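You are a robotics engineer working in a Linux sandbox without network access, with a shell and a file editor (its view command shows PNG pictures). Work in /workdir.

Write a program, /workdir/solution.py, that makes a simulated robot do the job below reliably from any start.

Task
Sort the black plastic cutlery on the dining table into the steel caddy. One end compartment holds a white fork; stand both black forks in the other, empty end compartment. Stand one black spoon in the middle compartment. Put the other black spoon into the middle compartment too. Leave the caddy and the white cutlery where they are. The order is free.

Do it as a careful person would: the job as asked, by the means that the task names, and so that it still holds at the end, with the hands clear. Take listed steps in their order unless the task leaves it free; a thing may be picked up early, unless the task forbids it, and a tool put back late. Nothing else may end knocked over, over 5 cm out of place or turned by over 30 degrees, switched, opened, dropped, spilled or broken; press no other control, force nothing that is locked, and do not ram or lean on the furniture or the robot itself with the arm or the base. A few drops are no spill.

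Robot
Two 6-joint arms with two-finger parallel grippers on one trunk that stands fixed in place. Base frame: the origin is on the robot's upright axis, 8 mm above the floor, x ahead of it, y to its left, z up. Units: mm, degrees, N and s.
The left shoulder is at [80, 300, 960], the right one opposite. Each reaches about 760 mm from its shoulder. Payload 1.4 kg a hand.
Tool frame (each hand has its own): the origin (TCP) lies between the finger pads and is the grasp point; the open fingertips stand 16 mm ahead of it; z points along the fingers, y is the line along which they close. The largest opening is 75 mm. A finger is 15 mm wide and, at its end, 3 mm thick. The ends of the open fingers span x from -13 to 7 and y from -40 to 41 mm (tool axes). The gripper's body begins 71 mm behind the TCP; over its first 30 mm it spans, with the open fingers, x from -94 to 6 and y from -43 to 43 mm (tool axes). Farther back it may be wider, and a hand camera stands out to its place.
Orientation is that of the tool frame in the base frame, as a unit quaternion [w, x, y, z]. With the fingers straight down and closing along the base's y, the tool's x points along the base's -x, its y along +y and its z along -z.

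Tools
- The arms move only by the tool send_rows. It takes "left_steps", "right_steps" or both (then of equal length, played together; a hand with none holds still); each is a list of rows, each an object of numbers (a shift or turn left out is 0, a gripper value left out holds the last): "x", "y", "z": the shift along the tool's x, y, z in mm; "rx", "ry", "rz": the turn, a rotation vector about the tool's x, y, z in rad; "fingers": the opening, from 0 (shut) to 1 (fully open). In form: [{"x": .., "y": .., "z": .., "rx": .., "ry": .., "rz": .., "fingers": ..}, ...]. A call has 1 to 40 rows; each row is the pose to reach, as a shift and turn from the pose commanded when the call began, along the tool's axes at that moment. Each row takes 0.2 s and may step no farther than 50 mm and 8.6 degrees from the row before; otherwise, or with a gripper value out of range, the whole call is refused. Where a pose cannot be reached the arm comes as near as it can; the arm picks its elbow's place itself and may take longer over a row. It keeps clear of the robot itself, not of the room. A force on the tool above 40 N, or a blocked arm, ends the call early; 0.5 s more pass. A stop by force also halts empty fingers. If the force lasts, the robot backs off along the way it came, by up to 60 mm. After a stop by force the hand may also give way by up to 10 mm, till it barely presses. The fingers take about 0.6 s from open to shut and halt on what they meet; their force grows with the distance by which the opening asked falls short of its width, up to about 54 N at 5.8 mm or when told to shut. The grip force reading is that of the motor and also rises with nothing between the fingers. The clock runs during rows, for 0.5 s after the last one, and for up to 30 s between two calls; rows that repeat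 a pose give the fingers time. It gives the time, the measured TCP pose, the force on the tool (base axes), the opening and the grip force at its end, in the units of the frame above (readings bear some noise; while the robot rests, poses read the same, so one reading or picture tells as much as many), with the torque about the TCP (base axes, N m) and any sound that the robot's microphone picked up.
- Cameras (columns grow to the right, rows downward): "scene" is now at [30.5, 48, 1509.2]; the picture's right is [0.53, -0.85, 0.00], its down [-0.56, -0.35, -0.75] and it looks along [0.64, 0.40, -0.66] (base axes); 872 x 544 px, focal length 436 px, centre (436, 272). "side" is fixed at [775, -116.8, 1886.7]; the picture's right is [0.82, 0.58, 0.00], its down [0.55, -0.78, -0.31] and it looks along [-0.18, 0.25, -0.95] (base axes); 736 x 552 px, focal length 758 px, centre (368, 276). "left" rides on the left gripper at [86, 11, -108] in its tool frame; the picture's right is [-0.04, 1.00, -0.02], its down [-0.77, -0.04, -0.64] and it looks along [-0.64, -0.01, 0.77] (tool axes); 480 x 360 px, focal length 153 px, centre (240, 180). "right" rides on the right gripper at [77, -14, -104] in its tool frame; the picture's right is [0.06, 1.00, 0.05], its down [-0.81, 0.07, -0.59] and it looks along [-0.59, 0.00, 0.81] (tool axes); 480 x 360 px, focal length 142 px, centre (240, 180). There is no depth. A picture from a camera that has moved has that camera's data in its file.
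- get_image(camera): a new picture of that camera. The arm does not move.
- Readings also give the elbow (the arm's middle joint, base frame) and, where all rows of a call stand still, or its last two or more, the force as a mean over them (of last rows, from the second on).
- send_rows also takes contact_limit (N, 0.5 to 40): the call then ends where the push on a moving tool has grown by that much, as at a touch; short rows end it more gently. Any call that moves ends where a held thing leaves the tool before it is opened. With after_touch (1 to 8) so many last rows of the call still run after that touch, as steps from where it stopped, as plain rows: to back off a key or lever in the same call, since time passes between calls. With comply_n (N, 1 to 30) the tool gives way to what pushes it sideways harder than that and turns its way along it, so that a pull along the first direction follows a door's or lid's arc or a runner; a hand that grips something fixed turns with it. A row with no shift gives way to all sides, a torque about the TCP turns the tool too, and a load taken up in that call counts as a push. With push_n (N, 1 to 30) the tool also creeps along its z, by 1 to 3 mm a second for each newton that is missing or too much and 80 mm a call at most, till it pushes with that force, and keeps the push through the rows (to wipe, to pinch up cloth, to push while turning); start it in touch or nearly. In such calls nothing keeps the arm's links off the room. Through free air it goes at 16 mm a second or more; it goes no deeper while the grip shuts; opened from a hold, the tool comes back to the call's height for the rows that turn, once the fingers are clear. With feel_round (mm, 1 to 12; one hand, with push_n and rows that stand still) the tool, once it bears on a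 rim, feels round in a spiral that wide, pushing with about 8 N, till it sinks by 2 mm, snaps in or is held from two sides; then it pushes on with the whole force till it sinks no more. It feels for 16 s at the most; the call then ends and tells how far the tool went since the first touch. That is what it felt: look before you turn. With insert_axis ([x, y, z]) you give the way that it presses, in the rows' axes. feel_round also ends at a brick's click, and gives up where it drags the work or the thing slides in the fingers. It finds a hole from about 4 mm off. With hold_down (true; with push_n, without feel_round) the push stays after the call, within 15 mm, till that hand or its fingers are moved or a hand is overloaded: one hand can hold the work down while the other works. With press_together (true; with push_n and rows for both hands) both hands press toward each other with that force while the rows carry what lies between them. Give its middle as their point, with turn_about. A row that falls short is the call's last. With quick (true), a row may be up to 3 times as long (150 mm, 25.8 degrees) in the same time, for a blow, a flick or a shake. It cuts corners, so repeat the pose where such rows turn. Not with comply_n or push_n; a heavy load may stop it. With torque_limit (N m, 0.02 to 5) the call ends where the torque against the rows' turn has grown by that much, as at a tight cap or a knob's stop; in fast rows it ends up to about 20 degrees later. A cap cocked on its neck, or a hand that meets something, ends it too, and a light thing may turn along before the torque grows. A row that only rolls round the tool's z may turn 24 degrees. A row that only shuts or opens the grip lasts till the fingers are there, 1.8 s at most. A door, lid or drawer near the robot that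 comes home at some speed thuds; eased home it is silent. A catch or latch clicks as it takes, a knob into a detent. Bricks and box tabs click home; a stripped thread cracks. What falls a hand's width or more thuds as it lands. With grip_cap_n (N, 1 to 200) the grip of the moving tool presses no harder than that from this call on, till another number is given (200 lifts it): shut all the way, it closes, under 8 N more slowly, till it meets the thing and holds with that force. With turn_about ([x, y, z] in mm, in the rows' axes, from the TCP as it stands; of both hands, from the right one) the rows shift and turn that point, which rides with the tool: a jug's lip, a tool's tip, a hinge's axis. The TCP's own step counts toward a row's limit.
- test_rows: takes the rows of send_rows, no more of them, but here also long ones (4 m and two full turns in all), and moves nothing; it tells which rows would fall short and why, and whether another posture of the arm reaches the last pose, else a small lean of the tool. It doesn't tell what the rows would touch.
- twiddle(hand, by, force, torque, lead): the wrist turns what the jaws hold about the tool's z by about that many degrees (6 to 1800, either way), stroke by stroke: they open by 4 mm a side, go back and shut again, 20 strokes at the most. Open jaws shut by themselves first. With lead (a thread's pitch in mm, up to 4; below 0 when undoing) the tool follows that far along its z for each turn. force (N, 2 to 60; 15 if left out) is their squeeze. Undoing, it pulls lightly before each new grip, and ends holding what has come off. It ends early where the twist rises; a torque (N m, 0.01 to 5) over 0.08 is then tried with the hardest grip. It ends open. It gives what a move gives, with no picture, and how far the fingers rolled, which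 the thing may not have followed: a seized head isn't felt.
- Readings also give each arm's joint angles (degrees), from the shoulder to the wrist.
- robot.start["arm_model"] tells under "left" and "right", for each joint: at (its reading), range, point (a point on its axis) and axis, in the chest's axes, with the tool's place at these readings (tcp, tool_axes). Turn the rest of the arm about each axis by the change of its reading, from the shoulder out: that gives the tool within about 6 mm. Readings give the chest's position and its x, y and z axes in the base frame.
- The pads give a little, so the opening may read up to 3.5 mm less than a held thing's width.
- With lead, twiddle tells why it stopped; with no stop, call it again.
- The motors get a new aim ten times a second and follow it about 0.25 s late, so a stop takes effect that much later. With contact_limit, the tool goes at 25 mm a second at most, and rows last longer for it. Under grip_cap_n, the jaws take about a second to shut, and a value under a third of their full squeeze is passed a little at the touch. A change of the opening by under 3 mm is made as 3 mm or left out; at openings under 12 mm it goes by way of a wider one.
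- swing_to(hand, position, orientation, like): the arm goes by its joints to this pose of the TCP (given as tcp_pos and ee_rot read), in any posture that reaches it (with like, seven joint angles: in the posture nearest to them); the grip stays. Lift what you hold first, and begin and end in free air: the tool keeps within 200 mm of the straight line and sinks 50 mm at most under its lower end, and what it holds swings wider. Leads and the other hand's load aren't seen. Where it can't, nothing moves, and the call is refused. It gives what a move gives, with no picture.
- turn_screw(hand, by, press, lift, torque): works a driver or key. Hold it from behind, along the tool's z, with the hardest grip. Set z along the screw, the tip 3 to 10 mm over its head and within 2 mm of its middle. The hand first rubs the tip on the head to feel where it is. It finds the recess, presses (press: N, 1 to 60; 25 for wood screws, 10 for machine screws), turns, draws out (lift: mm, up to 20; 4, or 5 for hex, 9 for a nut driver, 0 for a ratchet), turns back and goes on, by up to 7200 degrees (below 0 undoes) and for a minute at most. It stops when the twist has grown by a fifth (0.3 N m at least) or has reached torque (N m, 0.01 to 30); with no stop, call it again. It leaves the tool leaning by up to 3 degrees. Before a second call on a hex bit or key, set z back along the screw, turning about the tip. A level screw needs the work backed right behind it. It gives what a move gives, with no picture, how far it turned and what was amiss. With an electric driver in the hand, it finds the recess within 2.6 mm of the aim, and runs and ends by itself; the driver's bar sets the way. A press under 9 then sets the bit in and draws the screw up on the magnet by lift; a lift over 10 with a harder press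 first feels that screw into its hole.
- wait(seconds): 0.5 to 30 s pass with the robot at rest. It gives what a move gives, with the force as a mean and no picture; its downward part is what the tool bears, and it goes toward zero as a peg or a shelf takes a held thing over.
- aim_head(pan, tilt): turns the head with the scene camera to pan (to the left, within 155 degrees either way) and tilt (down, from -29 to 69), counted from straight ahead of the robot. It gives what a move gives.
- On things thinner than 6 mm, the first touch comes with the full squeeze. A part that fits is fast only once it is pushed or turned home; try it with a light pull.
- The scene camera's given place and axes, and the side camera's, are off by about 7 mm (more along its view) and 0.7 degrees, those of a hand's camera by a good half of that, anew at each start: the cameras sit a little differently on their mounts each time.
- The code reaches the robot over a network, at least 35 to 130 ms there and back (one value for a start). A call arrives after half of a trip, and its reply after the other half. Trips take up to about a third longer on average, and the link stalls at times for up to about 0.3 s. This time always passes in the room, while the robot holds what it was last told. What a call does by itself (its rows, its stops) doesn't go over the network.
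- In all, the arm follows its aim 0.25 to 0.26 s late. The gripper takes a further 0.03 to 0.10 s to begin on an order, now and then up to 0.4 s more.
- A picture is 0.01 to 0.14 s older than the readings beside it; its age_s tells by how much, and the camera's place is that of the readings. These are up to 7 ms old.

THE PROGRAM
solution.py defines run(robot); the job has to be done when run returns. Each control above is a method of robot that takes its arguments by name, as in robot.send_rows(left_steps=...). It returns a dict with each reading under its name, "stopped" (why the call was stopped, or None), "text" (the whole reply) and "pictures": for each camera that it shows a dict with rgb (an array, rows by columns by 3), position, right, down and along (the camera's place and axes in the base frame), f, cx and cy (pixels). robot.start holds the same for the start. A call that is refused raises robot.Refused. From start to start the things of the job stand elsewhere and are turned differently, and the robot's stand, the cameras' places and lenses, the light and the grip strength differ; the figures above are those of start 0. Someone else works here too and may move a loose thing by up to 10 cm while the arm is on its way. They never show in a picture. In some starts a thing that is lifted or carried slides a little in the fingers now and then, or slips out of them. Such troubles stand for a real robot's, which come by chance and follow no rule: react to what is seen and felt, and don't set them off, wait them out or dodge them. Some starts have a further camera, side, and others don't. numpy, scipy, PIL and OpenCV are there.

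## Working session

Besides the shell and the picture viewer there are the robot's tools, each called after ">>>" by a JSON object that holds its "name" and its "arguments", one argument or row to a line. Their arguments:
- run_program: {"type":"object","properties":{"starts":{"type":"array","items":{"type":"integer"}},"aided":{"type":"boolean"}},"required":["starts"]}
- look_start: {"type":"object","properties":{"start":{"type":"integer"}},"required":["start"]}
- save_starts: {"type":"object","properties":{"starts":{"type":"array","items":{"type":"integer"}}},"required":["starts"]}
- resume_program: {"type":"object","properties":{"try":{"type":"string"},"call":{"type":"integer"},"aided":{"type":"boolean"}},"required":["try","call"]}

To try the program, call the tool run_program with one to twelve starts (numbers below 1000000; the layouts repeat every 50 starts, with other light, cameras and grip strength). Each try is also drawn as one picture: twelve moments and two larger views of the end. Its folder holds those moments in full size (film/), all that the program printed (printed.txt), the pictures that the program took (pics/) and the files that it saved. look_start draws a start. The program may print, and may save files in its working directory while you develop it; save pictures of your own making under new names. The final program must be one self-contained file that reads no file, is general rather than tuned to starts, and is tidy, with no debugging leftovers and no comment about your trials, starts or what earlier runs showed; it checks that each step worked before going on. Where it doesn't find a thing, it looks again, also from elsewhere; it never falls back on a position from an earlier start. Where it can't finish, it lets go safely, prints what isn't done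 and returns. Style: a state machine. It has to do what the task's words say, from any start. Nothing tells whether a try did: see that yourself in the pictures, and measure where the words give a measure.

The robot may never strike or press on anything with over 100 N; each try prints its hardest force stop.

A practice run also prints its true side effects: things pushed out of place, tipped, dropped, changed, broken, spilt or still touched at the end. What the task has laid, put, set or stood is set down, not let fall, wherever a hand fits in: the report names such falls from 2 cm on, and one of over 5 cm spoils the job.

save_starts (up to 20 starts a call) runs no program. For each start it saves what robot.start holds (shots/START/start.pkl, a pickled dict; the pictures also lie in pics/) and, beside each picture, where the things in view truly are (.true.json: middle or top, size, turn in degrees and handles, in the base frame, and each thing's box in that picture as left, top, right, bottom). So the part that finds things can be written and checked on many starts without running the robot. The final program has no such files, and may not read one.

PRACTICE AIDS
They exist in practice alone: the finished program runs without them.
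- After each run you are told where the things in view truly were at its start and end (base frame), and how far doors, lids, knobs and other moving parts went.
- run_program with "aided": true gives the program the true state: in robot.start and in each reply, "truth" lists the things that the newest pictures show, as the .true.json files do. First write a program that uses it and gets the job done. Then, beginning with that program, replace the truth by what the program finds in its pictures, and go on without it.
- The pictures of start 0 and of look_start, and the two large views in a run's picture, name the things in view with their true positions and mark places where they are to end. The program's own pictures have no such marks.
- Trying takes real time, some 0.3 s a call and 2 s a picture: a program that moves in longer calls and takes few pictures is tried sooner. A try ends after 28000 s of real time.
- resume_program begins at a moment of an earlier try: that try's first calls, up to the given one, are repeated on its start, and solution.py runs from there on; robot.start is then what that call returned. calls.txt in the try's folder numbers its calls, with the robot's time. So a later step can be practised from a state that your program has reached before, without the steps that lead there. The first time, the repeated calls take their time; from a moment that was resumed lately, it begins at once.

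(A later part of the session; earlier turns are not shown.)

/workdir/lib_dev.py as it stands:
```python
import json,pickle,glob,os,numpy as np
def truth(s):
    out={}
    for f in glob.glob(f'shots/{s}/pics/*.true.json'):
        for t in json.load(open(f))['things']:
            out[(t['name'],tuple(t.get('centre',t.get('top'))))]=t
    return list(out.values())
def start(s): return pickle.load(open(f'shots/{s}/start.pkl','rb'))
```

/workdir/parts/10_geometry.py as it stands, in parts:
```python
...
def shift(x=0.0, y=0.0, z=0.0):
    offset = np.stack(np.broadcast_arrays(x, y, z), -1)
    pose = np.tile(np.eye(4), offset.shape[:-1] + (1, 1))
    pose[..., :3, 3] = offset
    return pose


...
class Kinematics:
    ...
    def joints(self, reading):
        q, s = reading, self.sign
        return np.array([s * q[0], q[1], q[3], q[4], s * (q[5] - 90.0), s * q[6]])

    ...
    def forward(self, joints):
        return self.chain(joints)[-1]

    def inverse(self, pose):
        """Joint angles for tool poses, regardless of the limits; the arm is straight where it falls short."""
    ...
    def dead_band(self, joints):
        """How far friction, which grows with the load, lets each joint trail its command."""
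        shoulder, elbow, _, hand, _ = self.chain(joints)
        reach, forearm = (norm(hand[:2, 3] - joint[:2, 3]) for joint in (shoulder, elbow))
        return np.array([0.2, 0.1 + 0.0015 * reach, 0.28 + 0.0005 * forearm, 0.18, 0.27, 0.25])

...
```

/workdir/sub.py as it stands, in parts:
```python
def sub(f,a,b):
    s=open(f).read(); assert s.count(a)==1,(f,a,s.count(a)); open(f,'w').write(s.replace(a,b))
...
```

```bash
cd /workdir && cat parts/30_vision.py parts/40_belief.py parts/99_dev.py
```

```text
# ---------------------------------------------------------------- pictures

def sample(pixels, image, outside=np.nan):
    pixels = pixels.astype(np.float32)
    return cv2.remap(image, pixels[..., 0], pixels[..., 1], cv2.INTER_LINEAR,
                     borderMode=cv2.BORDER_CONSTANT, borderValue=(outside,) * 3)


class View:
    """One picture; `given` is the camera's pose as it was read, `pose` the best estimate."""

    def __init__(self, name, picture):
        self.name, self.rgb, self.f = name, picture["rgb"].astype(np.float32), picture["f"]
        self.centre = np.array([picture["cx"], picture["cy"]]) - 0.5
        self.gray = cv2.GaussianBlur(self.rgb.mean(2), (0, 0), 0.7)
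        u, _, vt = np.linalg.svd(np.c_[picture["right"], picture["down"], picture["along"]])
        self.given = shift(*picture["position"])
        self.given[:3, :3] = u @ vt
        self.pose = self.given

    def depth(self, points):
        return (points - self.pose[:3, 3]) @ self.pose[:3, 2]

    def project(self, points, pose=None):
        pose = self.pose if pose is None else pose
        local = (points - pose[:3, 3]) @ pose[:3, :3]
        return self.centre + self.f * local[..., :2] / np.maximum(local[..., 2:], 5.0)

    def on_plane(self, pixels, z):
        rays = np.c_[(pixels - self.centre) / self.f, np.ones(len(pixels))] @ self.pose[:3, :3].T
        return self.pose[:3, 3] + rays * (z - self.pose[2, 3]) / np.minimum(rays[:, 2:], -0.05)

    def mask(self, parts, margin=3):
        """1 where the convex parts (rows of x, y, z and radius) appear, else 0."""
        mask = np.zeros(self.gray.shape, np.float32)
        angle = np.radians(np.arange(0, 360, 45))
        for part in parts:
            part = part[self.depth(part[:, :3]) > 20]
            if len(part):
                radius = margin + self.f * part[:, 3] / self.depth(part[:, :3])
                rims = self.project(part[:, :3])[:, None] + radius[:, None, None] * np.c_[np.cos(angle), np.sin(angle)]
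                cv2.fillConvexPoly(mask, cv2.convexHull(np.round(rims).astype(np.int32).reshape(-1, 2)), 1.0)
        return mask


class Edges:
    """Looks for the points of an outline in a picture, each along its normal."""

    def __init__(self, view, outline, pose):
        pixels, along, out = (view.project(apply(pose, outline.points + step))
                              for step in (0, outline.along, outline.out))
        normals = unit(along - pixels)[:, ::-1] * [1, -1]
        self.normals = normals * np.sign(np.sum(normals * (out - pixels), -1))[:, None]
        self.gray, self.black = view.gray / float(np.percentile(view.gray, 90) + 1.0), outline.black

    def tone(self, pixels, step):
        return np.maximum(sample(pixels + step * self.normals, self.gray), self.black)

    def light(self, pixels, step):
        return np.log(self.tone(pixels, step) + np.maximum(0.155 - self.black, 0))

    def contrast(self, pixels):
        """How much lighter it is just outside these border points than just inside."""
        return np.nan_to_num(self.light(pixels, 2.0) - self.light(pixels, -1.5))

    def nearest(self, pixels, reach):
        """Offset and strength of the edge near each point; a black one counts more than a shadow's."""
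        steps = np.arange(-reach - 2, reach + 2.1, 0.5)
        profiles = (measure(pixels, steps[:, None, None]) for measure in (self.light, self.tone))
        ratio, rise = (np.nan_to_num(profile[3:] - profile[:-3]).T for profile in profiles)
        steps, rows = (steps[3:] + steps[:-3]) / 2, np.arange(len(pixels))
        chosen = np.argmax(ratio * np.exp(-0.5 * (steps / reach) ** 2), 1)
        best = np.argmax(rise * (np.abs(steps - steps[chosen, None] - 0.25) < 1), 1).clip(1, len(steps) - 2)
        before, peak, after = (rise[rows, best + k] for k in (-1, 0, 1))
        fine = np.clip(0.5 * (before - after) / np.minimum(before - 2 * peak + after, -1e-8), -0.5, 0.5)
        return steps[best] + 0.5 * fine, ratio[rows, chosen]


class TopView:
    """A picture redrawn as the table seen from above."""
    STEP, SIZE = 2.0, 600

    def __init__(self, view, middle, z, hidden):
        self.eye, self.corner = view.pose[:3, 3], np.asarray(middle[:2]) - self.STEP * self.SIZE / 2
        x, y = np.meshgrid(*(self.corner[k] + self.STEP * np.arange(self.SIZE) for k in (0, 1)))
        self.points = np.stack([x, y, np.full_like(x, z)], -1)
        pixels = view.project(self.points)
        steep = unit(self.eye - self.points)[..., 2] > 0.4
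        self.seen = (sample(pixels, hidden, 1.0) < 0.5) & steep & (view.depth(self.points) > 20)
        self.gray = sample(pixels, view.rgb, 0.0).mean(2)
        nearest = ndimage.distance_transform_edt(~self.seen, return_distances=False, return_indices=True)
        ground = cv2.medianBlur(np.round(self.gray[tuple(nearest)]).astype(np.uint8), 45).astype(np.float32)
        self.dark = self.seen * (ground - self.gray) / (ground + 5.0)
        around = ground[self.seen & (norm(self.points[..., :2] - middle[:2]) < 300)]
        self.lightness = ground / (np.percentile(around, 75) + 1.0 if around.size else np.inf)

    def lookup(self, image, points):
        cells = (points[..., :2] - self.corner) / self.STEP
        return ndimage.map_coordinates(image, [cells[..., 1], cells[..., 0]], order=1, mode="nearest")

    def distance(self, region):
        """Signed distance to a region."""
        return self.STEP * (ndimage.distance_transform_edt(~region) - ndimage.distance_transform_edt(region))

    def free_space(self, known):
        """Distances to the table's edge, to the border of its bare part and to clutter other than known things."""
        smooth = ndimage.gaussian_gradient_magnitude(np.log(self.gray + 10.0), 1.5) < 0.03
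        labels, _ = ndimage.label(ndimage.binary_opening(self.seen & (smooth | known) & (self.lightness > 0.6),
                                                         iterations=5))
        bare = labels == 1 + np.argmax(np.bincount(labels.ravel(), minlength=2)[1:])
        table = np.zeros(bare.shape, np.uint8)
        if bare.any():
            cv2.fillConvexPoly(table, cv2.convexHull(cv2.findNonZero(bare.astype(np.uint8))), 1)
        clutter = ndimage.binary_erosion(table, iterations=8) & self.seen & ~smooth & ~known & (self.dark < 0.15)
        clutter = ndimage.binary_closing(clutter, iterations=4)
        return -self.distance(table > 0), -self.distance(bare), self.distance(clutter)


def find_caddy(view, table, hidden):
    """The black-topped box in the picture as (x, y, yaw), or None."""
    best, best_score = None, 0.3
    for level in np.percentile(view.gray, 90) * np.array([0.1, 0.14, 0.2, 0.27, 0.35, 0.45]):
        black = ((view.gray < level) & (hidden == 0)).astype(np.uint8)
        black = cv2.morphologyEx(black, cv2.MORPH_OPEN, cv2.getStructuringElement(cv2.MORPH_ELLIPSE, (7, 7)))
        black = cv2.morphologyEx(black, cv2.MORPH_CLOSE, np.ones((5, 5), np.uint8))
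        for blob in cv2.findContours(black, cv2.RETR_LIST, cv2.CHAIN_APPROX_SIMPLE)[0]:
            scale = 1.0
            for _ in range(3):
                flat = view.on_plane(blob[:, 0], table + scale * (Caddy.HEIGHT - 2))[:, :2].astype(np.float32)
                middle, sides, yaw = cv2.minAreaRect(flat)
                scale = np.clip(sum(sides) / (2 * Caddy.HALF.sum()), 0.7, 1.4)
            if not (0.7 < scale < 1.4 and 1.5 * min(sides) < max(sides) < 2.8 * min(sides)):
                continue
            yaw += 90.0 * (sides[0] < sides[1])
            pose = shift(*middle, table) @ spin("z", yaw)
            rim = Outline.of_ring(Caddy.ring(Caddy.HEIGHT - 2))
            rings = scale * np.array([rim.points - 10 * rim.out, rim.points + 9 * rim.out])
            inner, outer = sample(view.project(apply(pose, rings)), view.gray)
            fill = cv2.contourArea(flat) / (sides[0] * sides[1])
            score = fill * np.nan_to_num((outer - inner) / (outer + 15.0)).mean()
            if score > best_score:
                best, best_score = (*middle, yaw), score
    return best


def find_bars(top, scale):
    """Poses of thin dark bars on the light table, the clearest first."""
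    dark = np.clip(top.dark, 0, 0.5) * (top.lightness > 0.4)
    grid = np.stack(np.meshgrid(*[np.arange(-40, 41) * top.STEP / scale] * 2), -1)
    yaws = np.arange(0, 180, 5.0)
    scores = []
    for yaw in yaws:
        x, y = np.abs(np.moveaxis(grid @ spin("z", yaw)[:2, :2], -1, 0))
        bar, beside = (x < 70) & (y < 5), (x < 70) & (y > 11) & (y < 18)
        scores.append(cv2.filter2D(dark, -1, (bar / bar.sum() - beside / beside.sum()).astype(np.float32)))
    scores = np.array(scores)
    peaks = np.argwhere((scores > 0.12) & (scores == ndimage.maximum_filter(scores, (5, 15, 15), mode="wrap")))
    peaks = sorted(peaks, key=lambda peak: -scores[tuple(peak)])[:30]
    return [shift(*top.points[row, column]) @ spin("z", yaws[k]) for k, row, column in peaks]


def match_bar(top, bar, scale):
    """The shape and pose near a bar that look most like what lies there, as (score, shape, pose)."""
    window = np.stack(np.meshgrid(np.arange(-136, 137, 2.0), np.arange(-32, 33, 1.0), 0.0), -1)[:, :, 0]
    trials = []
    for facing in bar @ spin("z", np.array([0, 180])):
        eye = between(facing, shift(*top.eye))[:3, 3] / scale
        patterns = [cv2.GaussianBlur(shape.silhouette(window[10:-10, 22:-22], eye), (0, 0), 0.8, sigmaY=1.6)
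                    for shape in SHAPES]
        for pose in facing @ spin("z", np.arange(-8, 9, 2)):
            crop = np.maximum(top.lookup(top.dark, apply(pose, window * scale)), 0)
            for shape, pattern in zip(SHAPES, patterns):
                likeness = cv2.matchTemplate(crop, pattern.astype(np.float32), cv2.TM_CCOEFF_NORMED)
                _, score, _, (column, row) = cv2.minMaxLoc(likeness)
                trials.append((score, shape, pose @ shift(2 * (column - 22) * scale, (row - 10) * scale)))
    return max(trials, key=lambda trial: trial[0])


def find_pieces(top, scale):
    """Where black pieces may lie, each as (x, y, yaw) with a score for shape and darkness, the clearest first."""
    matches = [match_bar(top, bar, scale) for bar in find_bars(top, scale)]
    pieces, spines = [], []
    for likeness, shape, pose in sorted(matches, key=lambda match: -match[0]):
        spine = apply(pose, shape.spine[:, :3] * [scale, scale, 0])
        score = likeness + 0.3 * np.median(top.lookup(top.dark, spine))
        repeated = any(np.mean(segment_distance(spine, other[0], other[-1]) < 9) > 0.4 for other in spines)
        if score > 0.8 and not repeated:
            spines.append(spine)
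            pieces.append(((*pose[:2, 3], bearing(pose[:, 0])), score))
    return pieces


# ---------------------------------------------------------------- estimation

class Belief:
    """One Gaussian estimate of everything that is uncertain, kept in named blocks.

    A model is a function without arguments that predicts a measurement from the belief.
    """

    def __init__(self):
        self.mean, self.covariance, self.blocks = np.zeros(0), np.zeros((0, 0)), {}
        self.random = np.random.default_rng(0)

    def __getitem__(self, name):
        return self.mean[self.blocks[name]]

    def reset(self, name, mean, spread):
        if name not in self.blocks:
            self.blocks[name] = len(self.mean) + np.arange(len(spread))
            self.mean, self.covariance = (np.pad(a, (0, len(spread))) for a in (self.mean, self.covariance))
        block = self.blocks[name]
        self.mean[block] = mean
        self.covariance[block] = self.covariance[:, block] = 0.0
        self.loosen(name, spread)

    def save(self):
        return self.mean.copy(), self.covariance.copy(), dict(self.blocks)

    def restore(self, saved):
        self.mean, self.covariance, self.blocks = saved

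    def add(self, name, step):
        self.mean[self.blocks[name]] += step

    def loosen(self, name, spread):
        self.covariance[self.blocks[name], self.blocks[name]] += np.square(spread)

    def fade(self, name, share, spread):
        """Keep only a share of what is known about a block whose mean is zero in the long run."""
        block = self.blocks[name]
        self.mean[block] *= share
        self.covariance[block] *= share
        self.covariance[:, block] *= share
        self.loosen(name, np.sqrt(1 - share ** 2) * np.asarray(spread))

    def predict(self, model, mean):
        kept, self.mean = self.mean, mean
        value, self.mean = model(), kept
        return value

    def slopes(self, model, mean):
        value = self.predict(model, mean)
        return np.stack([(self.predict(model, mean + step) - value) / 1e-4 for step in 1e-4 * np.eye(len(mean))], -1)

    def weigh(self, prior, slopes, error, noise):
        """The mean and covariance after a measurement, and how surprising it is."""
        weight = np.linalg.inv(slopes @ prior @ slopes.T + noise)
        gain = prior @ slopes.T @ weight
        step, rest = gain @ error, np.eye(len(self.mean)) - gain @ slopes
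        return self.mean + step, rest @ prior @ rest.T + gain @ noise @ gain.T, step @ slopes.T @ weight @ error

    def measure(self, model, value, spread):
        """Take in one number, unless it contradicts the belief."""
        mean, covariance, surprise = self.weigh(self.covariance, self.slopes(model, self.mean)[None],
                                                [value - model()], np.array([[spread ** 2]]))
        if surprise < 16:
            self.mean, self.covariance = mean, covariance

    def search(self, prior, edges, pixels, slopes):
        """The plausible mean that gives an outline the best contrast."""
        values, vectors = np.linalg.eigh(prior)
        root = vectors * np.sqrt(np.maximum(values, 0))
        ways = root @ np.linalg.svd(slopes.reshape(-1, len(root)) @ root, full_matrices=False)[2][:6].T
        best = np.zeros((1, 6))
        for count, spread in ((8000, 1.4), (3000, 0.4), (2000, 0.15), (1000, 0.05)):
            trials = np.vstack([best, self.random.choice(best, count) + self.random.normal(0, spread, (count, 6))])
            moved = pixels + np.moveaxis(slopes @ ways @ trials.T, -1, 0)
            score = 80 * edges.contrast(moved).clip(-0.1, 0.7).mean(1) - 0.5 * np.sum(trials ** 2, 1)
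            best = trials[np.argsort(-score)[:25]]
        return self.mean + ways @ best[0]

    def match(self, prior, edges, model):
        """The share of an outline that lies on edges of the picture, with the mean and covariance that follow."""
        normals = edges.normals
        mean = self.search(prior, edges, model(), self.slopes(model, self.mean))
        slopes = np.einsum("ni,nid->nd", normals, self.slopes(model, mean))
        shared = 0.3 ** 2 * normals @ normals.T + 0.4 ** 2  # errors that all edges of a picture have in common
        for reach in (4, 3, 2, 2):
            offsets, strengths = edges.nearest(self.predict(model, mean), reach)
            trust = np.clip(strengths / 0.2, 1e-3, 1) ** 2 / (1 + (offsets / (0.4 * reach)) ** 2) ** 2
            mean, covariance, surprise = self.weigh(prior, slopes, offsets + slopes @ (mean - self.mean),
                                                    shared + np.diag(0.8 ** 2 / trust))
        share = np.mean((strengths > 0.1) * np.exp(-0.5 * offsets ** 2))
        self.last = (len(normals), share, surprise, offsets, strengths, self.predict(model, mean))  # DEV
        return share * (surprise < 30), mean, covariance

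    def fit(self, edges, model, least):
        """Take in an outline, whose pixels the model gives; returns the share of it that was found, or 0."""
        share, mean, covariance = self.match(self.covariance, edges, model)
        if share < 0.7:  # perhaps the belief is too sure of what this picture can tell
            first = self.last  # DEV
            bolder = self.match(4 * self.covariance - 3 * covariance, edges, model)
            self.last = (-self.last[0], *self.last[1:]) if bolder[0] > max(0.7, share + 0.15) else first  # DEV
            if bolder[0] > max(0.7, share + 0.15):
                share, mean, covariance = bolder
        if share < least:
            return 0.0
        self.mean, self.covariance = mean, covariance
        return share




# ================================================================ development only
import os, pickle, time
np.set_printoptions(precision=1, suppress=True, linewidth=220)
_log = open("log.txt", "w"); os.makedirs("fit", exist_ok=True)
_S = dict(n=0, truth=None, t=0, img=None, view=None)
import builtins
def dprint(*a): builtins.print(*a, file=_log, flush=True)
def print(*a): dprint("!!", *a)
def _step(self, state):
    _S["sorter"] = self; t0 = time.process_time()
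    dprint(f"== {state.__name__} t={_S['t']}")
    nxt = state(); w = self.world
    if state.__name__ == "survey" and w.top is not None:
        dprint("  table", round(w.table, 1), round(w.scale, 3), "caddy", w.belief["caddy"], [(SHAPES.index(p.shape), w.belief[p].round()) for p in w.lying],
               w.scores)
        C = np.linalg.inv(w.pose("caddy"))
        dprint("  IN", [(t["name"][8], apply(C, [t["centre"]])[0].round(), t["tilt"], round(t["foot_top_z"][1] - t["foot_top_z"][0] - t["size"][0])) for t in _S["truth"] or [] if "plastic" in t["name"] and t["centre"][2] > w.table + 35])
        g = (np.clip(w.top.gray / np.percentile(w.top.gray, 99), 0, 1) * 255).astype(np.uint8); im = np.dstack([g] * 3)
        im[w.bare > 25, 0] //= 2; im[w.clutter < 0, 1] //= 3; im[~w.top.seen] //= 2
        cv2.imwrite(f"fit/{_S['n']:03d}_top.jpg", im[::-1])
    if state.__name__ == "choose" and self.grip:
        g = self.grip; pad = g.pose @ Gripper.PAD
        dprint(f"  cost {self.cost:.1f}", g.arm.name, g.piece.shape.kind + "v" * (g.piece.shape in FACE_DOWN), w.belief[g.piece], "pad", pad[:3, 3], "z", 100 * pad[:3, 2], "x", round(pad[0, 0]),
               "spot", None if self.spot is None else (self.spot[:2, 3], round(bearing(self.spot[:, 0]))), "q", g.arm.angles_for(w.pose(g.piece) @ g.pose),
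               f"cpu {time.process_time() - t0:.1f}")
    if state.__name__ in ("carry", "aim") and self.descent is not None:
        dprint(f"  cost {self.cost:.1f} seat", 100 * between(w.pose("caddy"), self.descent[-1] @ w.in_hand())[:2, 0], "head", round(bearing(between(w.pose("caddy"), self.descent[-1])[:, 2])), "q", self.arm.angles_for(self.descent[0]), self.arm.angles_for(self.descent[-1]))
    return nxt
Sorter.step = _step
_send = Arm.send
def send(self, poses, opening=None, **kw):
    try: _send(self, poses, opening, **kw)
    finally:
        w = _S["sorter"].world; lag = to_six(self.reading @ np.linalg.inv(self.command)); x = ""
        if w.held and "caddy" in w.belief.blocks:
            x = "tip", apply(between(w.pose("caddy"), w.frame("held")), [w.held.piece.shape.tip])[0]
        if "goal" in _S: g = _S.pop("goal"); x = *x, "off", self.tool()[:3, 3] - g[:3, 3], round(steps_apart(self.tool(), g, 1e9, 1), 1)
        dprint(f"    {_S['calls']} {self.name[0]} n{len(poses)} tool", self.tool()[:3, 3] - [0, 0, w.table], "lag", self.reading[:3, 3] - self.command[:3, 3],
               round(float(norm(lag[3:])), 1), "w", self.opening, *x, _S.pop("sound", ""))
Arm.send = send
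_move = Arm.move
def move(self, goal, speed=100.0):
    _S["goal"] = goal; _move(self, goal, speed)
Arm.move = move
_look = World.look
def look(self, camera):
    v = _look(self, camera); _S["n"] = v.n = _S["calls"]; v.truth = _S["truth"]
    pickle.dump(dict(pic=_S["pic"], truth=v.truth, mean=self.belief.mean, cov=self.belief.covariance, blocks={(f"Piece({self.pieces.index(k)})" if k in self.pieces else str(k)): b for k, b in self.belief.blocks.items()},
                     pose=v.pose, standing=self.standing, read=_S.get("read")), open(f"fit/{v.n:03d}_{camera}.pkl", "wb"))
    g = np.clip(v.rgb / np.percentile(v.rgb, 98), 0, 1) ** .7
    v.img = cv2.resize((g[..., ::-1] * 255).astype(np.uint8), None, fx=2, fy=2, interpolation=cv2.INTER_CUBIC)
    cv2.imwrite(f"fit/{v.n:03d}_{camera}.jpg", v.img)
    return v
World.look = look
def _note(self, view, label, r, extra=()):
    if r is None: return dprint(f"      {view.n} {view.name} {label}: out of sight")
    n, share, sur, off, st, px = self.belief.last
    for p, o, s in zip(px, off, st):
        if np.all(np.abs(p) < 5000):
            cv2.circle(view.img, tuple(int(x) for x in np.round(2 * p + .5)), 1, ((0, 255, 0) if r else (255, 200, 0)) if s > .1 and abs(o) < 1.4 else (0, 0, 255), -1)
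    cv2.imwrite(f"fit/{view.n:03d}_{view.name}.jpg", view.img)
    dprint(f"      {view.n} {view.name} {label}: {'ok' if r else 'FAIL'} n{n} {share:.2f} sur {sur:.0f}", *extra)
_see = World.see
def see(self, view, thing):
    r = _see(self, view, thing); x = [self.belief[thing]]
    if thing != "held": x += [f"z {self.table:.1f} s {self.scale:.3f}"]
    if view.truth:
        P = self.frame(thing); c = apply(P, [[0, 0, 61 if thing == "caddy" else 6]])[0]
        T = [t for t in view.truth if "centre" in t and (thing != "caddy" or "caddy" in t["name"])]
        t = min(T, key=lambda t: norm(c - t["centre"]), default=None)
        if t: x += ["ERR", c - t["centre"], round(wrap(bearing(P[:, 0]) - t["yaw"]), 1), round(np.degrees(np.arccos(P[2, 2] / self.scale * .9999999)) - t["tilt"], 1)]
    _note(self, view, thing if isinstance(thing, str) else thing.shape.kind + "v" * (thing.shape in FACE_DOWN) + str(self.pieces.index(thing)), r, x)
    return r
World.see = see
_seef = World.see_fingers
def see_fingers(self, view):
    r = _seef(self, view); _note(self, view, "fingers", r, [self.belief[view.name, "mount"]]); return r
World.see_fingers = see_fingers
_lpieces = World.locate_pieces
def locate_pieces(self, view):
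    for k, v in globals().pop('PRESET', {}).items(): self.standing[k] = [np.array(h) for h in v]
    return _lpieces(self, view)
World.locate_pieces = locate_pieces
class _Robot:
    def __init__(self, r): self.r = r; self.start = r.start; self.Refused = r.Refused; _S["calls"] = 0
    def __getattr__(self, name):
        def call(**kw):
            _S["calls"] += 1; rep = getattr(self.r, name)(**kw)
            _S["t"] = rep.get("time_s", _S["t"]); _S["truth"] = rep.get("truth")
            if name == "get_image": _S["pic"] = {k: v for k, v in rep["pictures"][kw["camera"]].items() if k != "rgb"}
            else: _S["read"] = {k: v for k, v in rep.items() if k not in ("pictures", "truth")}
            odd = {k: v for k, v in rep.items() if (k not in self.start and "allow" not in k and "mean" not in k) or (k == "stopped" and v)}
            if odd and name == "send_rows": _S["sound"] = odd
            return rep
        return call
def run(robot):
    for h in ("left", "right"):
        if h not in robot.start["pictures"]: robot.start["pictures"][h] = robot.get_image(camera=h)["pictures"][h]
    for k, v in globals().get("EXTRA", {}).items(): robot.start.setdefault(k, v)
    pickle.dump({k: v for k, v in robot.start.items()}, open("start.pkl", "wb"))
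    s = Sorter(_Robot(robot))
    try: s.run()
    finally: dprint("END cpu", round(time.process_time()), "grasps", s.grasps, "setbacks", len(s.setbacks))
```

```bash
cd /workdir && cat mock.py sub.py build.sh sm.sh lg.sh preset.py; ls runs | tail -30; ls tmp
```

```text
"""python3 mock.py START TROUBLE_RATE [SEED]: runs solution.py (dev or final) against a kinematic stand-in with faked sight."""
import sys, os; sys.path[:0] = ['/workdir']
from lib_dev import *
s, rate = int(sys.argv[1]), float(sys.argv[2]); rng = np.random.default_rng(int(sys.argv[3]) if len(sys.argv) > 3 else 0)
d = start(s); T = truth(s); os.makedirs(f'/tmp/mock{s}', exist_ok=True); os.chdir(f'/tmp/mock{s}')
import builtins
exec(compile(open('/workdir/solution.py').read(), '/workdir/solution.py', 'exec'))
l = [t for t in T if 'left caddy' in t['name']][0]; sc = l['size'][1] / 78; Z = l['top'][2] - 9.5 * sc
M = dict(pieces=None, w=None, calls=0)
class Robot:
    class Refused(Exception): pass
    def __init__(r):
        r.start = d; r.now = {k: v for k, v in d.items() if k != 'pictures'}; r.now['stopped'] = None; r.now.setdefault('text','')
        r.k = {h: Arm(r, h, Belief()) for h in ('left', 'right')}; r.cmd = {h: a.reading for h, a in r.k.items()}
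    def get_image(r, camera): return d
    def aim_head(r, pan, tilt): return r.now
    def wait(r, seconds): return r.now
    def send_rows(r, grip_cap_n=None, **kw):
        (key, rows), = kw.items(); h = key[:-6]; k = r.k[h]; last = r.cmd[h]; w = M['w']; M['calls'] += 1; assert 0 < len(rows) <= 40 and M['calls'] < 3000
        for row in rows:
            assert all(np.isfinite(v) for v in row.values())
            p = r.cmd[h] @ from_six([row['x'], row['y'], row['z'], *np.degrees([row['rx'], row['ry'], row['rz']])])
            if steps_apart(last, p, 50, 8.6) > 1: raise r.Refused('row too long')
            last = p
        r.cmd[h] = p; r.now['stopped'] = None
        if 'fingers' in row: r.now[h + '_width'] = 75 * row['fingers'] or (24.0 if grip_cap_n else 0.0)
        if rng.random() < rate:
            r.now['stopped'] = 'mock stop'
            if w and w.held and rng.random() < .5: r.now[h + '_width'] = 0.0
        p = shift(z=max(0, Z - apply(p, Gripper.tips(r.now[h + '_width']))[:, 2].min())) @ p
        q = k.inverse(p)
        if np.isnan(q).any(): return r.now
        p = k.forward(q.clip(k.low - 15 * (np.arange(6) == 2), k.high))
        if r.now['stopped']: r.cmd[h] = p
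        r.now.update({h + '_tcp_pos': p[:3, 3].tolist(), h + '_ee_rot': np.roll(Rotation.from_matrix(p[:3, :3]).as_quat(), 1).tolist(),
                      h + '_joint angles': [k.sign * q[0], q[1], 0, q[2], q[3], k.sign * q[4] + 90, k.sign * q[5]]})
        return r.now
_lp, _lc, _fit, _let, _take = World.locate_pieces, World.locate_caddy, Belief.fit, Sorter.let_go, World.take
def lc(w, view):
    if M['w'] is None: w.belief.reset('table', [Z, sc], [.5, .002]); M['w'] = w
    return _lc(w, view) if view.name == 'scene' else rng.random() > rate
def lp(w, view):
    if M['pieces'] is None:
        M['top'] = _lp(w, view); M['pieces'] = {p: w.belief[p].copy() for p in w.lying}; M['n'] = len(w.lying)
    w.lying = list(M['pieces'])
    for p, v in M['pieces'].items(): w.belief.reset(p, v, [1, 1, 1])
    return M['top']
def let(S):
    w = S.world; P = w.pose('held')
    if P[2, 0] > .8 and Caddy.sideways(between(w.frame('caddy'), P)[:3, 3]) < 0: del M['pieces'][S.grip.piece]
    else: M['pieces'][S.grip.piece] = [*P[:2, 3], bearing(P[:, 0])]
    _let(S)
_rake = Sorter.rake
def rake(S):
    M['pieces'][S.grip.piece][:2] = S.spot[:2, 3]; return _rake(S)
World.locate_pieces, World.locate_caddy, Sorter.let_go, Sorter.rake = lp, lc, let, rake
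Belief.fit = lambda b, *a: _fit(b, *a) if M['pieces'] is None else 0.9 * (rng.random() > rate)
_id = World.identify
World.identify = lambda w, v, p, sh: _id(w, v, p, sh if M['pieces'] is None else [p.shape])
if hasattr(World, 'sees_head'): World.sees_head = lambda *a: rng.random() > rate
run(Robot())
builtins.print(s, 'calls', M['calls'], 'seen', M['n'], 'left', len(M['pieces']), 'held', M['w'].held is not None)
def sub(f,a,b):
    s=open(f).read(); assert s.count(a)==1,(f,a,s.count(a)); open(f,'w').write(s.replace(a,b))
def subdef(f,name,new):
    """replace a method by name"""
    import re
    s=open(f).read(); m=list(re.finditer(r'^    def '+name+r'\(.*?(?=^\n    (?:def |@|# --)|^\n\n|\Z)',s,re.S|re.M)); assert len(m)==1,(f,name,len(m))
    open(f,'w').write(s[:m[0].start()]+new.lstrip('\n')+s[m[0].end():])
G='parts/10_geometry.py'; H='parts/20_shapes.py'; V='parts/30_vision.py'; B='parts/40_belief.py'
A='parts/50_arm.py'; W='parts/60_world.py'; P='parts/70_planner.py'; S='parts/80_sorter.py'; D='parts/99_dev.py'
#!/bin/bash
# build.sh dev|final
cd /workdir
if [ "$1" = final ]; then cat parts/[1-8]*.py | grep -v '# DEV$' > solution.py; else cat parts/[1-9]*.py > solution.py; fi
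python3 -m py_compile solution.py && wc -l solution.py
#!/bin/bash
# sm.sh NNN : summary of a batch
cd /workdir
for d in $(ls -d runs/$1_start* | sort -V); do n=$(basename $d); echo "--- $n $(bash lg.sh $n END)"; bash lg.sh $n '!!|sound' 200 | uniq -c | head -${2:-12}; bash lg.sh $n 'IN \[.+\]' 200 | tail -1; done
#!/bin/bash
# lg.sh NNN_startS pattern width : compact log lines
sed -E -e 's/  +/ /g' -e 's/\[ /[/g' -e 's/array//g' -e "s/[()']//g" -e 's/\. ?([] ])/\1/g' /workdir/runs/$1/log.txt | grep -E "${2:-.}" | cut -c1-${3:-170}
"""python3 preset.py RUN [CALL]: appends the start's model, and what stood in the caddy at that picture, to the dev build (for resume)"""
import sys,glob,pickle,os
if len(sys.argv)>2:
    d=pickle.load(open(glob.glob(f'runs/{sys.argv[1]}/fit/{int(sys.argv[2]):03d}_*.pkl')[0],'rb'))
    open('solution.py','a').write('PRESET = '+repr({k:[h.tolist() for h in v] for k,v in d['standing'].items()})+'\n')
f=f'runs/{sys.argv[1]}/start.pkl'; st=pickle.load(open(f if os.path.exists(f) else f"shots/{sys.argv[1].split('start')[1]}/start.pkl",'rb'))
open('solution.py','a').write('EXTRA = '+repr({k:st[k] for k in ('arm_model','head pan, tilt','chest position')})+'\n')
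021_start12
021_start14
021_start20
021_start5
021_start8
021_start9
022_start20
023_start20
024_start20
025_start20
026_start10
026_start17
026_start19
026_start22
027_start22
028_start10
028_start15
028_start17
028_start18
028_start19
028_start21
028_start22
028_start23
028_start25
028_start27
028_start28
028_start29
029_start22
029_start25
029_start27
a.png
b_old.txt
cam
cam_old
err.py
err2.py
flip_exp.py
fric_exp.py
id.pkl
id2.pkl
m.png
m0.png
m1.png
m2.png
m3.png
m4.png
ov.py
prof.py
replay.py
res.pkl
room.py
side.png
t3.py
t_bench.py
t_c.py
t_cadshape.py
t_cam.py
t_det.py
t_f.py
t_f2.py
t_far.py
t_fing.py
t_fing2.py
t_fric.py
t_fric2.py
t_gr.py
t_gray.py
t_id.py
t_id2.py
t_id3.py
t_lay.py
t_model.py
t_model2.py
t_model3.py
t_model4.py
t_model5.py
t_model6.py
t_move.py
t_plan.py
t_rel.py
t_stat.py
t_sur.py
t_top.py
top.py
```

```bash
cd /workdir && grep -E '==|!!|cost' /tmp/mock29/log.txt | cut -c1-200 | head -80; bash lg.sh 028_start29 'cost.*pad|!!' 200
```

```text
== raise_arms t=0
== survey t=0.0
== choose t=0.0
  cost 8.4 left spoon [577.7 262.6 -85.7] pad [53.6  0.  11. ] z [ -7.   13.9 -98.8] x -1 spot None q [-16.3  67.7  41.6  64.6  -6.5  69.5] cpu 0.5
== calibrate t=0.0
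== choose t=0.0
  cost 8.4 left spoon [577.7 262.6 -85.7] pad [53.6  0.  11. ] z [ -7.   13.9 -98.8] x -1 spot None q [-16.3  67.7  41.6  64.6  -6.5  69.5] cpu 0.5
== approach t=0.0
== grasp t=0.0
!! grasp: something is in the way of the fingers
== recover t=0.0
== retire t=0.0
== survey t=0.0
== choose t=0.0
  cost 12.4 left spoon [577.7 262.6 -85.7] pad [53.6  0.  11. ] z [ -7.   13.9 -98.8] x -1 spot None q [-16.3  67.7  41.6  64.6  -6.5  69.5] cpu 0.4
== approach t=0.0
== grasp t=0.0
!! grasp: something is in the way of the fingers
== recover t=0.0
== retire t=0.0
== survey t=0.0
== choose t=0.0
  cost 20.8 left spoon [577.7 262.6 -85.7] pad [5.3 0.  8. ] z [  -0.    0. -100.] x 1 spot (array([548.2, 159.2]), 90) q [ -0.1  67.6  41.4  71.2   0.  -94.4] cpu 0.8
== approach t=0.0
== grasp t=0.0
!! grasp: something is in the way of the fingers
== recover t=0.0
== retire t=0.0
== survey t=0.0
== choose t=0.0
  cost 22.7 left spoon [577.7 262.6 -85.7] pad [5.3 0.  9.4] z [ 17.4   0.  -98.5] x -1 spot (array([548.2, 159.2]), 90) q [-5.9 69.7 35.9 72.8 10.1 79.7] cpu 0.8
== approach t=0.0
== grasp t=0.0
!! grasp: something is in the way of the fingers
== recover t=0.0
== retire t=0.0
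== survey t=0.0
== choose t=0.0
  cost 23.9 left spoon [577.7 262.6 -85.7] pad [53.6  0.   8.4] z [ 17.4  -0.  -98.5] x 1 spot (array([548.2, 159.2]), 90) q [ -2.2  68.2  42.4  68.5  10.1 -96.5] cpu 0.9
== approach t=0.0
== grasp t=0.0
!! grasp: something is in the way of the fingers
== recover t=0.0
== retire t=0.0
== survey t=0.0
== choose t=0.0
  cost 24.3 left spoon [577.7 262.6 -85.7] pad [-31.5   0.    9.4] z [-17.4   0.  -98.5] x 1 spot (array([548.2, 159.2]), 90) q [  0.6  67.6  40.   73.3 -10.2 -93.8] cpu 0.9
== approach t=0.0
== grasp t=0.0
== lift t=0.0
== lay_down t=0.0
== retire t=0.0
== survey t=0.0
== choose t=0.0
  cost 9.1 left spoon [550.  159.4  90.3] pad [53.6  0.   8.2] z [ -7.    0.  -99.8] x -1 spot None q [ -3.8  58.4  59.7  61.5   4.2 -94.2] cpu 0.5
== approach t=0.0
== grasp t=0.0
== lift t=0.0
== carry t=0.0
  cost 2.6 seat [-2.8  5.2] head 0 q [-13.7  59.8  42.7 -21.7 -20.7  -0.4] [-13.   71.5  46.7 -27.1 -19.7  -4. ]
== aim t=0.0
  cost 2.6 seat [-2.8  5.2] head 0 q [-13.7  59.8  42.7 -21.7 -20.7  -0.4] [-13.   71.5  46.7 -27.1 -19.7  -4. ]
== lower t=0.0
== release t=0.0
== retire t=0.0
== survey t=0.0
== choose t=0.0
  cost 28.5 right fork [582.6 -98.8  49.9] pad [ 5.3  0.  12.8] z [ 57.4 -14.2 -80.7] x -1 spot (array([548.2,  55.2]), 90) q [ 20.6  50.4  79.1  14.8  -9.3 -29.4] cpu 1.1
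== calibrate t=0.0
== choose t=0.0
  cost 28.5 right fork [582.6 -98.8  49.9] pad [ 5.3  0.  12.8] z [ 57.4 -14.2 -80.7] x -1 spot (array([548.2,  55.2]), 90) q [ 20.6  50.4  79.1  14.8  -9.3 -29.4] cpu 1.1
== approach t=0.0
== grasp t=0.0
== lift t=0.0
== lay_down t=0.0
!! lay_down: something is in the way of the fingers
== recover t=0.0
== lay_down t=0.0
!! lay_down: something is in the way of the fingers
== recover t=0.0
 cost 8.4 left spoon [573.7 261.2 -86] pad [53.3 0 11.3] z [-7 15.6 -98.5] x -1 spot None q [-16.6 64.1 47.4 61.5 -6.8 69.4] cpu 0.4
 cost 5.8 left spoon [567.9 257.3 -85.7] pad [52.9 0 9.6] z [-7 7 -99.5] x -1 spot None q [-16.8 64.9 45.8 63.8 -5 65.5] cpu 0.7
!! lift: the fingers have no hold of the spoon
 cost 12.7 left spoon [577 256.7 -78.8] pad [51.6 0 11.2] z [-7 15.6 -98.5] x -1 spot None q [-16.4 66.9 40.4 63.6 -7.6 59.1] cpu 0.7
 cost 22.8 left spoon [664.2 398.2 165.9] pad [5.1 0 11.7] z [-57.4 0 -81.9] x 1 spot [583.9, 337.9], -105 q [12.8 61.8 53.6 29 15.4 19.2] cpu 0.9
 cost 4.0 left spoon [585 342.4 -104.4] pad [52.8 0 8.2] z [-7 0 -99.8] x -1 spot None q [-6.8 58.3 58.6 59.5 -3.5 94.2] cpu 0.6
 cost 23.4 left fork [641.8 100.1 38.6] pad [5.2 0 9.7] z [34.2 -16.3 -92.5] x 1 spot [559.9, 182.9], 90 q [-26.1 68.3 44.7 45.9 -13.6 112.2] cpu 1.6
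 cost 2.0 left fork [561.7 189 89.5] pad [50.3 0 8.5] z [-25.9 0 -96.6] x -1 spot None q [3.1 60.2 58.1 59.6 15.7 -89.6] cpu 0.8
!! approach: the piece is not where it was
 cost 12.0 left fork [622 189.1 96.2] pad [50.3 0 9.6] z [-25.9 -6.7 -96.4] x -1 spot None q [2.8 69.9 38.8 63.1 15.5 -96.9] cpu 0.8
 cost 27.6 right fork [574.6 -100.1 50.1] pad [5.2 0 12.8] z [57.4 -14.2 -80.7] x -1 spot [561.7, 52.5], 90 q [20.8 48.7 82.2 13.4 -9.4 -29.5] cpu 1.1
 cost 26.5 right fork [573.9 -100.7 50.1] pad [5.2 0 12.8] z [57.4 -14.2 -80.7] x -1 spot [561.7, 52.5], 90 q [21.1 46.5 85.8 10 -9 -27.2] cpu 1.1
 cost 2.6 left fork [564.5 57.7 89.4] pad [50.5 0 8.5] z [-34.2 0 -94] x -1 spot None q [-10.3 62.7 55.2 55.3 20.6 -103.7] cpu 0.7
```

```bash
cd /workdir && grep -vE 'fingers:|ok n|FAIL' /tmp/mock29/log.txt | cut -c1-200 | sed -n 14,40p
```

```text
  cost 8.4 left spoon [577.7 262.6 -85.7] pad [53.6  0.  11. ] z [ -7.   13.9 -98.8] x -1 spot None q [-16.3  67.7  41.6  64.6  -6.5  69.5] cpu 0.5
== calibrate t=0.0
    24 l n22 tool [652.6 122.4 198.6] lag [ 0. -0.  0.] 0.0 w 75.0 
      25 left fork0: out of sight
      25 left spoon1: out of sight
    26 l n9 tool [629.4 253.  222.3] lag [ 0. -0.  0.] 0.0 w 75.0 
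      27 left fork0: out of sight
      27 left spoon1: out of sight
      27 left fork2: out of sight
== choose t=0.0
  cost 8.4 left spoon [577.7 262.6 -85.7] pad [53.6  0.  11. ] z [ -7.   13.9 -98.8] x -1 spot None q [-16.3  67.7  41.6  64.6  -6.5  69.5] cpu 0.5
== approach t=0.0
    28 l n16 tool [580.4 210.5 129. ] lag [ 0. -0.  0.] 0.0 w 65.95895144315695 
    30 l n3 tool [580.4 210.5  64. ] lag [ 0. -0.  0.] 0.0 w 52.95895144315695 
    32 l n3 tool [579.9 211.4  30.8] lag [ 0. -0.  0.] 0.0 w 52.95895144315695 off [-0.5  1.  -6.2] 0.6 
== grasp t=0.0
    34 l n2 tool [581.6 208.9  35.7] lag [ 0. -0.  0.] 0.0 w 52.95895144315695 off [ 1.2 -1.5  8.4] 0.9 
!! grasp: something is in the way of the fingers
== recover t=0.0
== retire t=0.0
    35 l n4 tool [583.4 208.5  67.4] lag [ 0. -0.  0.] 0.0 w 52.95895144315695 off [ 1.8 -0.4  6.7] 0.8 
    36 l n4 tool [582.5 208.  115.4] lag [ 0. -0.  0.] 0.0 w 52.95895144315695 off [-1.  -0.5  3. ] 0.3 
    37 l n24 tool [335.4 300.  746.6] lag [-0.  0.  0.] 0.0 w 52.95895144315695 
== survey t=0.0
  table 783.0 1.051 caddy [835.1 162.    6.9] [(0, array([652., 102.,  38.])), (1, array([578., 263., -86.])), (0, array([583., -99.,  50.]))] [(0, 1.11, 0.95), (1, 1.04, 0.82), (0, 0.94, 0.84), (1, 0
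  IN []
== choose t=0.0
```

```bash
cd /workdir && python3 - <<'E'
from sub import *
sub('mock.py',"""        p = shift(z=max(0, Z""","""        q = k.inverse(p); db = DB * k.dead_band(q); p = k.forward(np.clip(k.joints(r.now[h + '_joint angles']), q - db, q + db))
        p = shift(z=max(0, Z""")
sub('mock.py',"M = dict(","DB = float(os.environ.get('DB', 1)); M = dict(")
E
(DB=0.8 timeout 280 python3 mock.py 29 0 2>&1 | tail -3; grep -c '!!' /tmp/mock29/log.txt) & (DB=1.25 timeout 280 python3 mock.py 15 0 2>&1 | tail -3;  grep -c '!!' /tmp/mock15/log.txt); wait
```

```text
15 calls 185 seen 4 left 0 held False
0
29 calls 161 seen 3 left 0 held False
1
```

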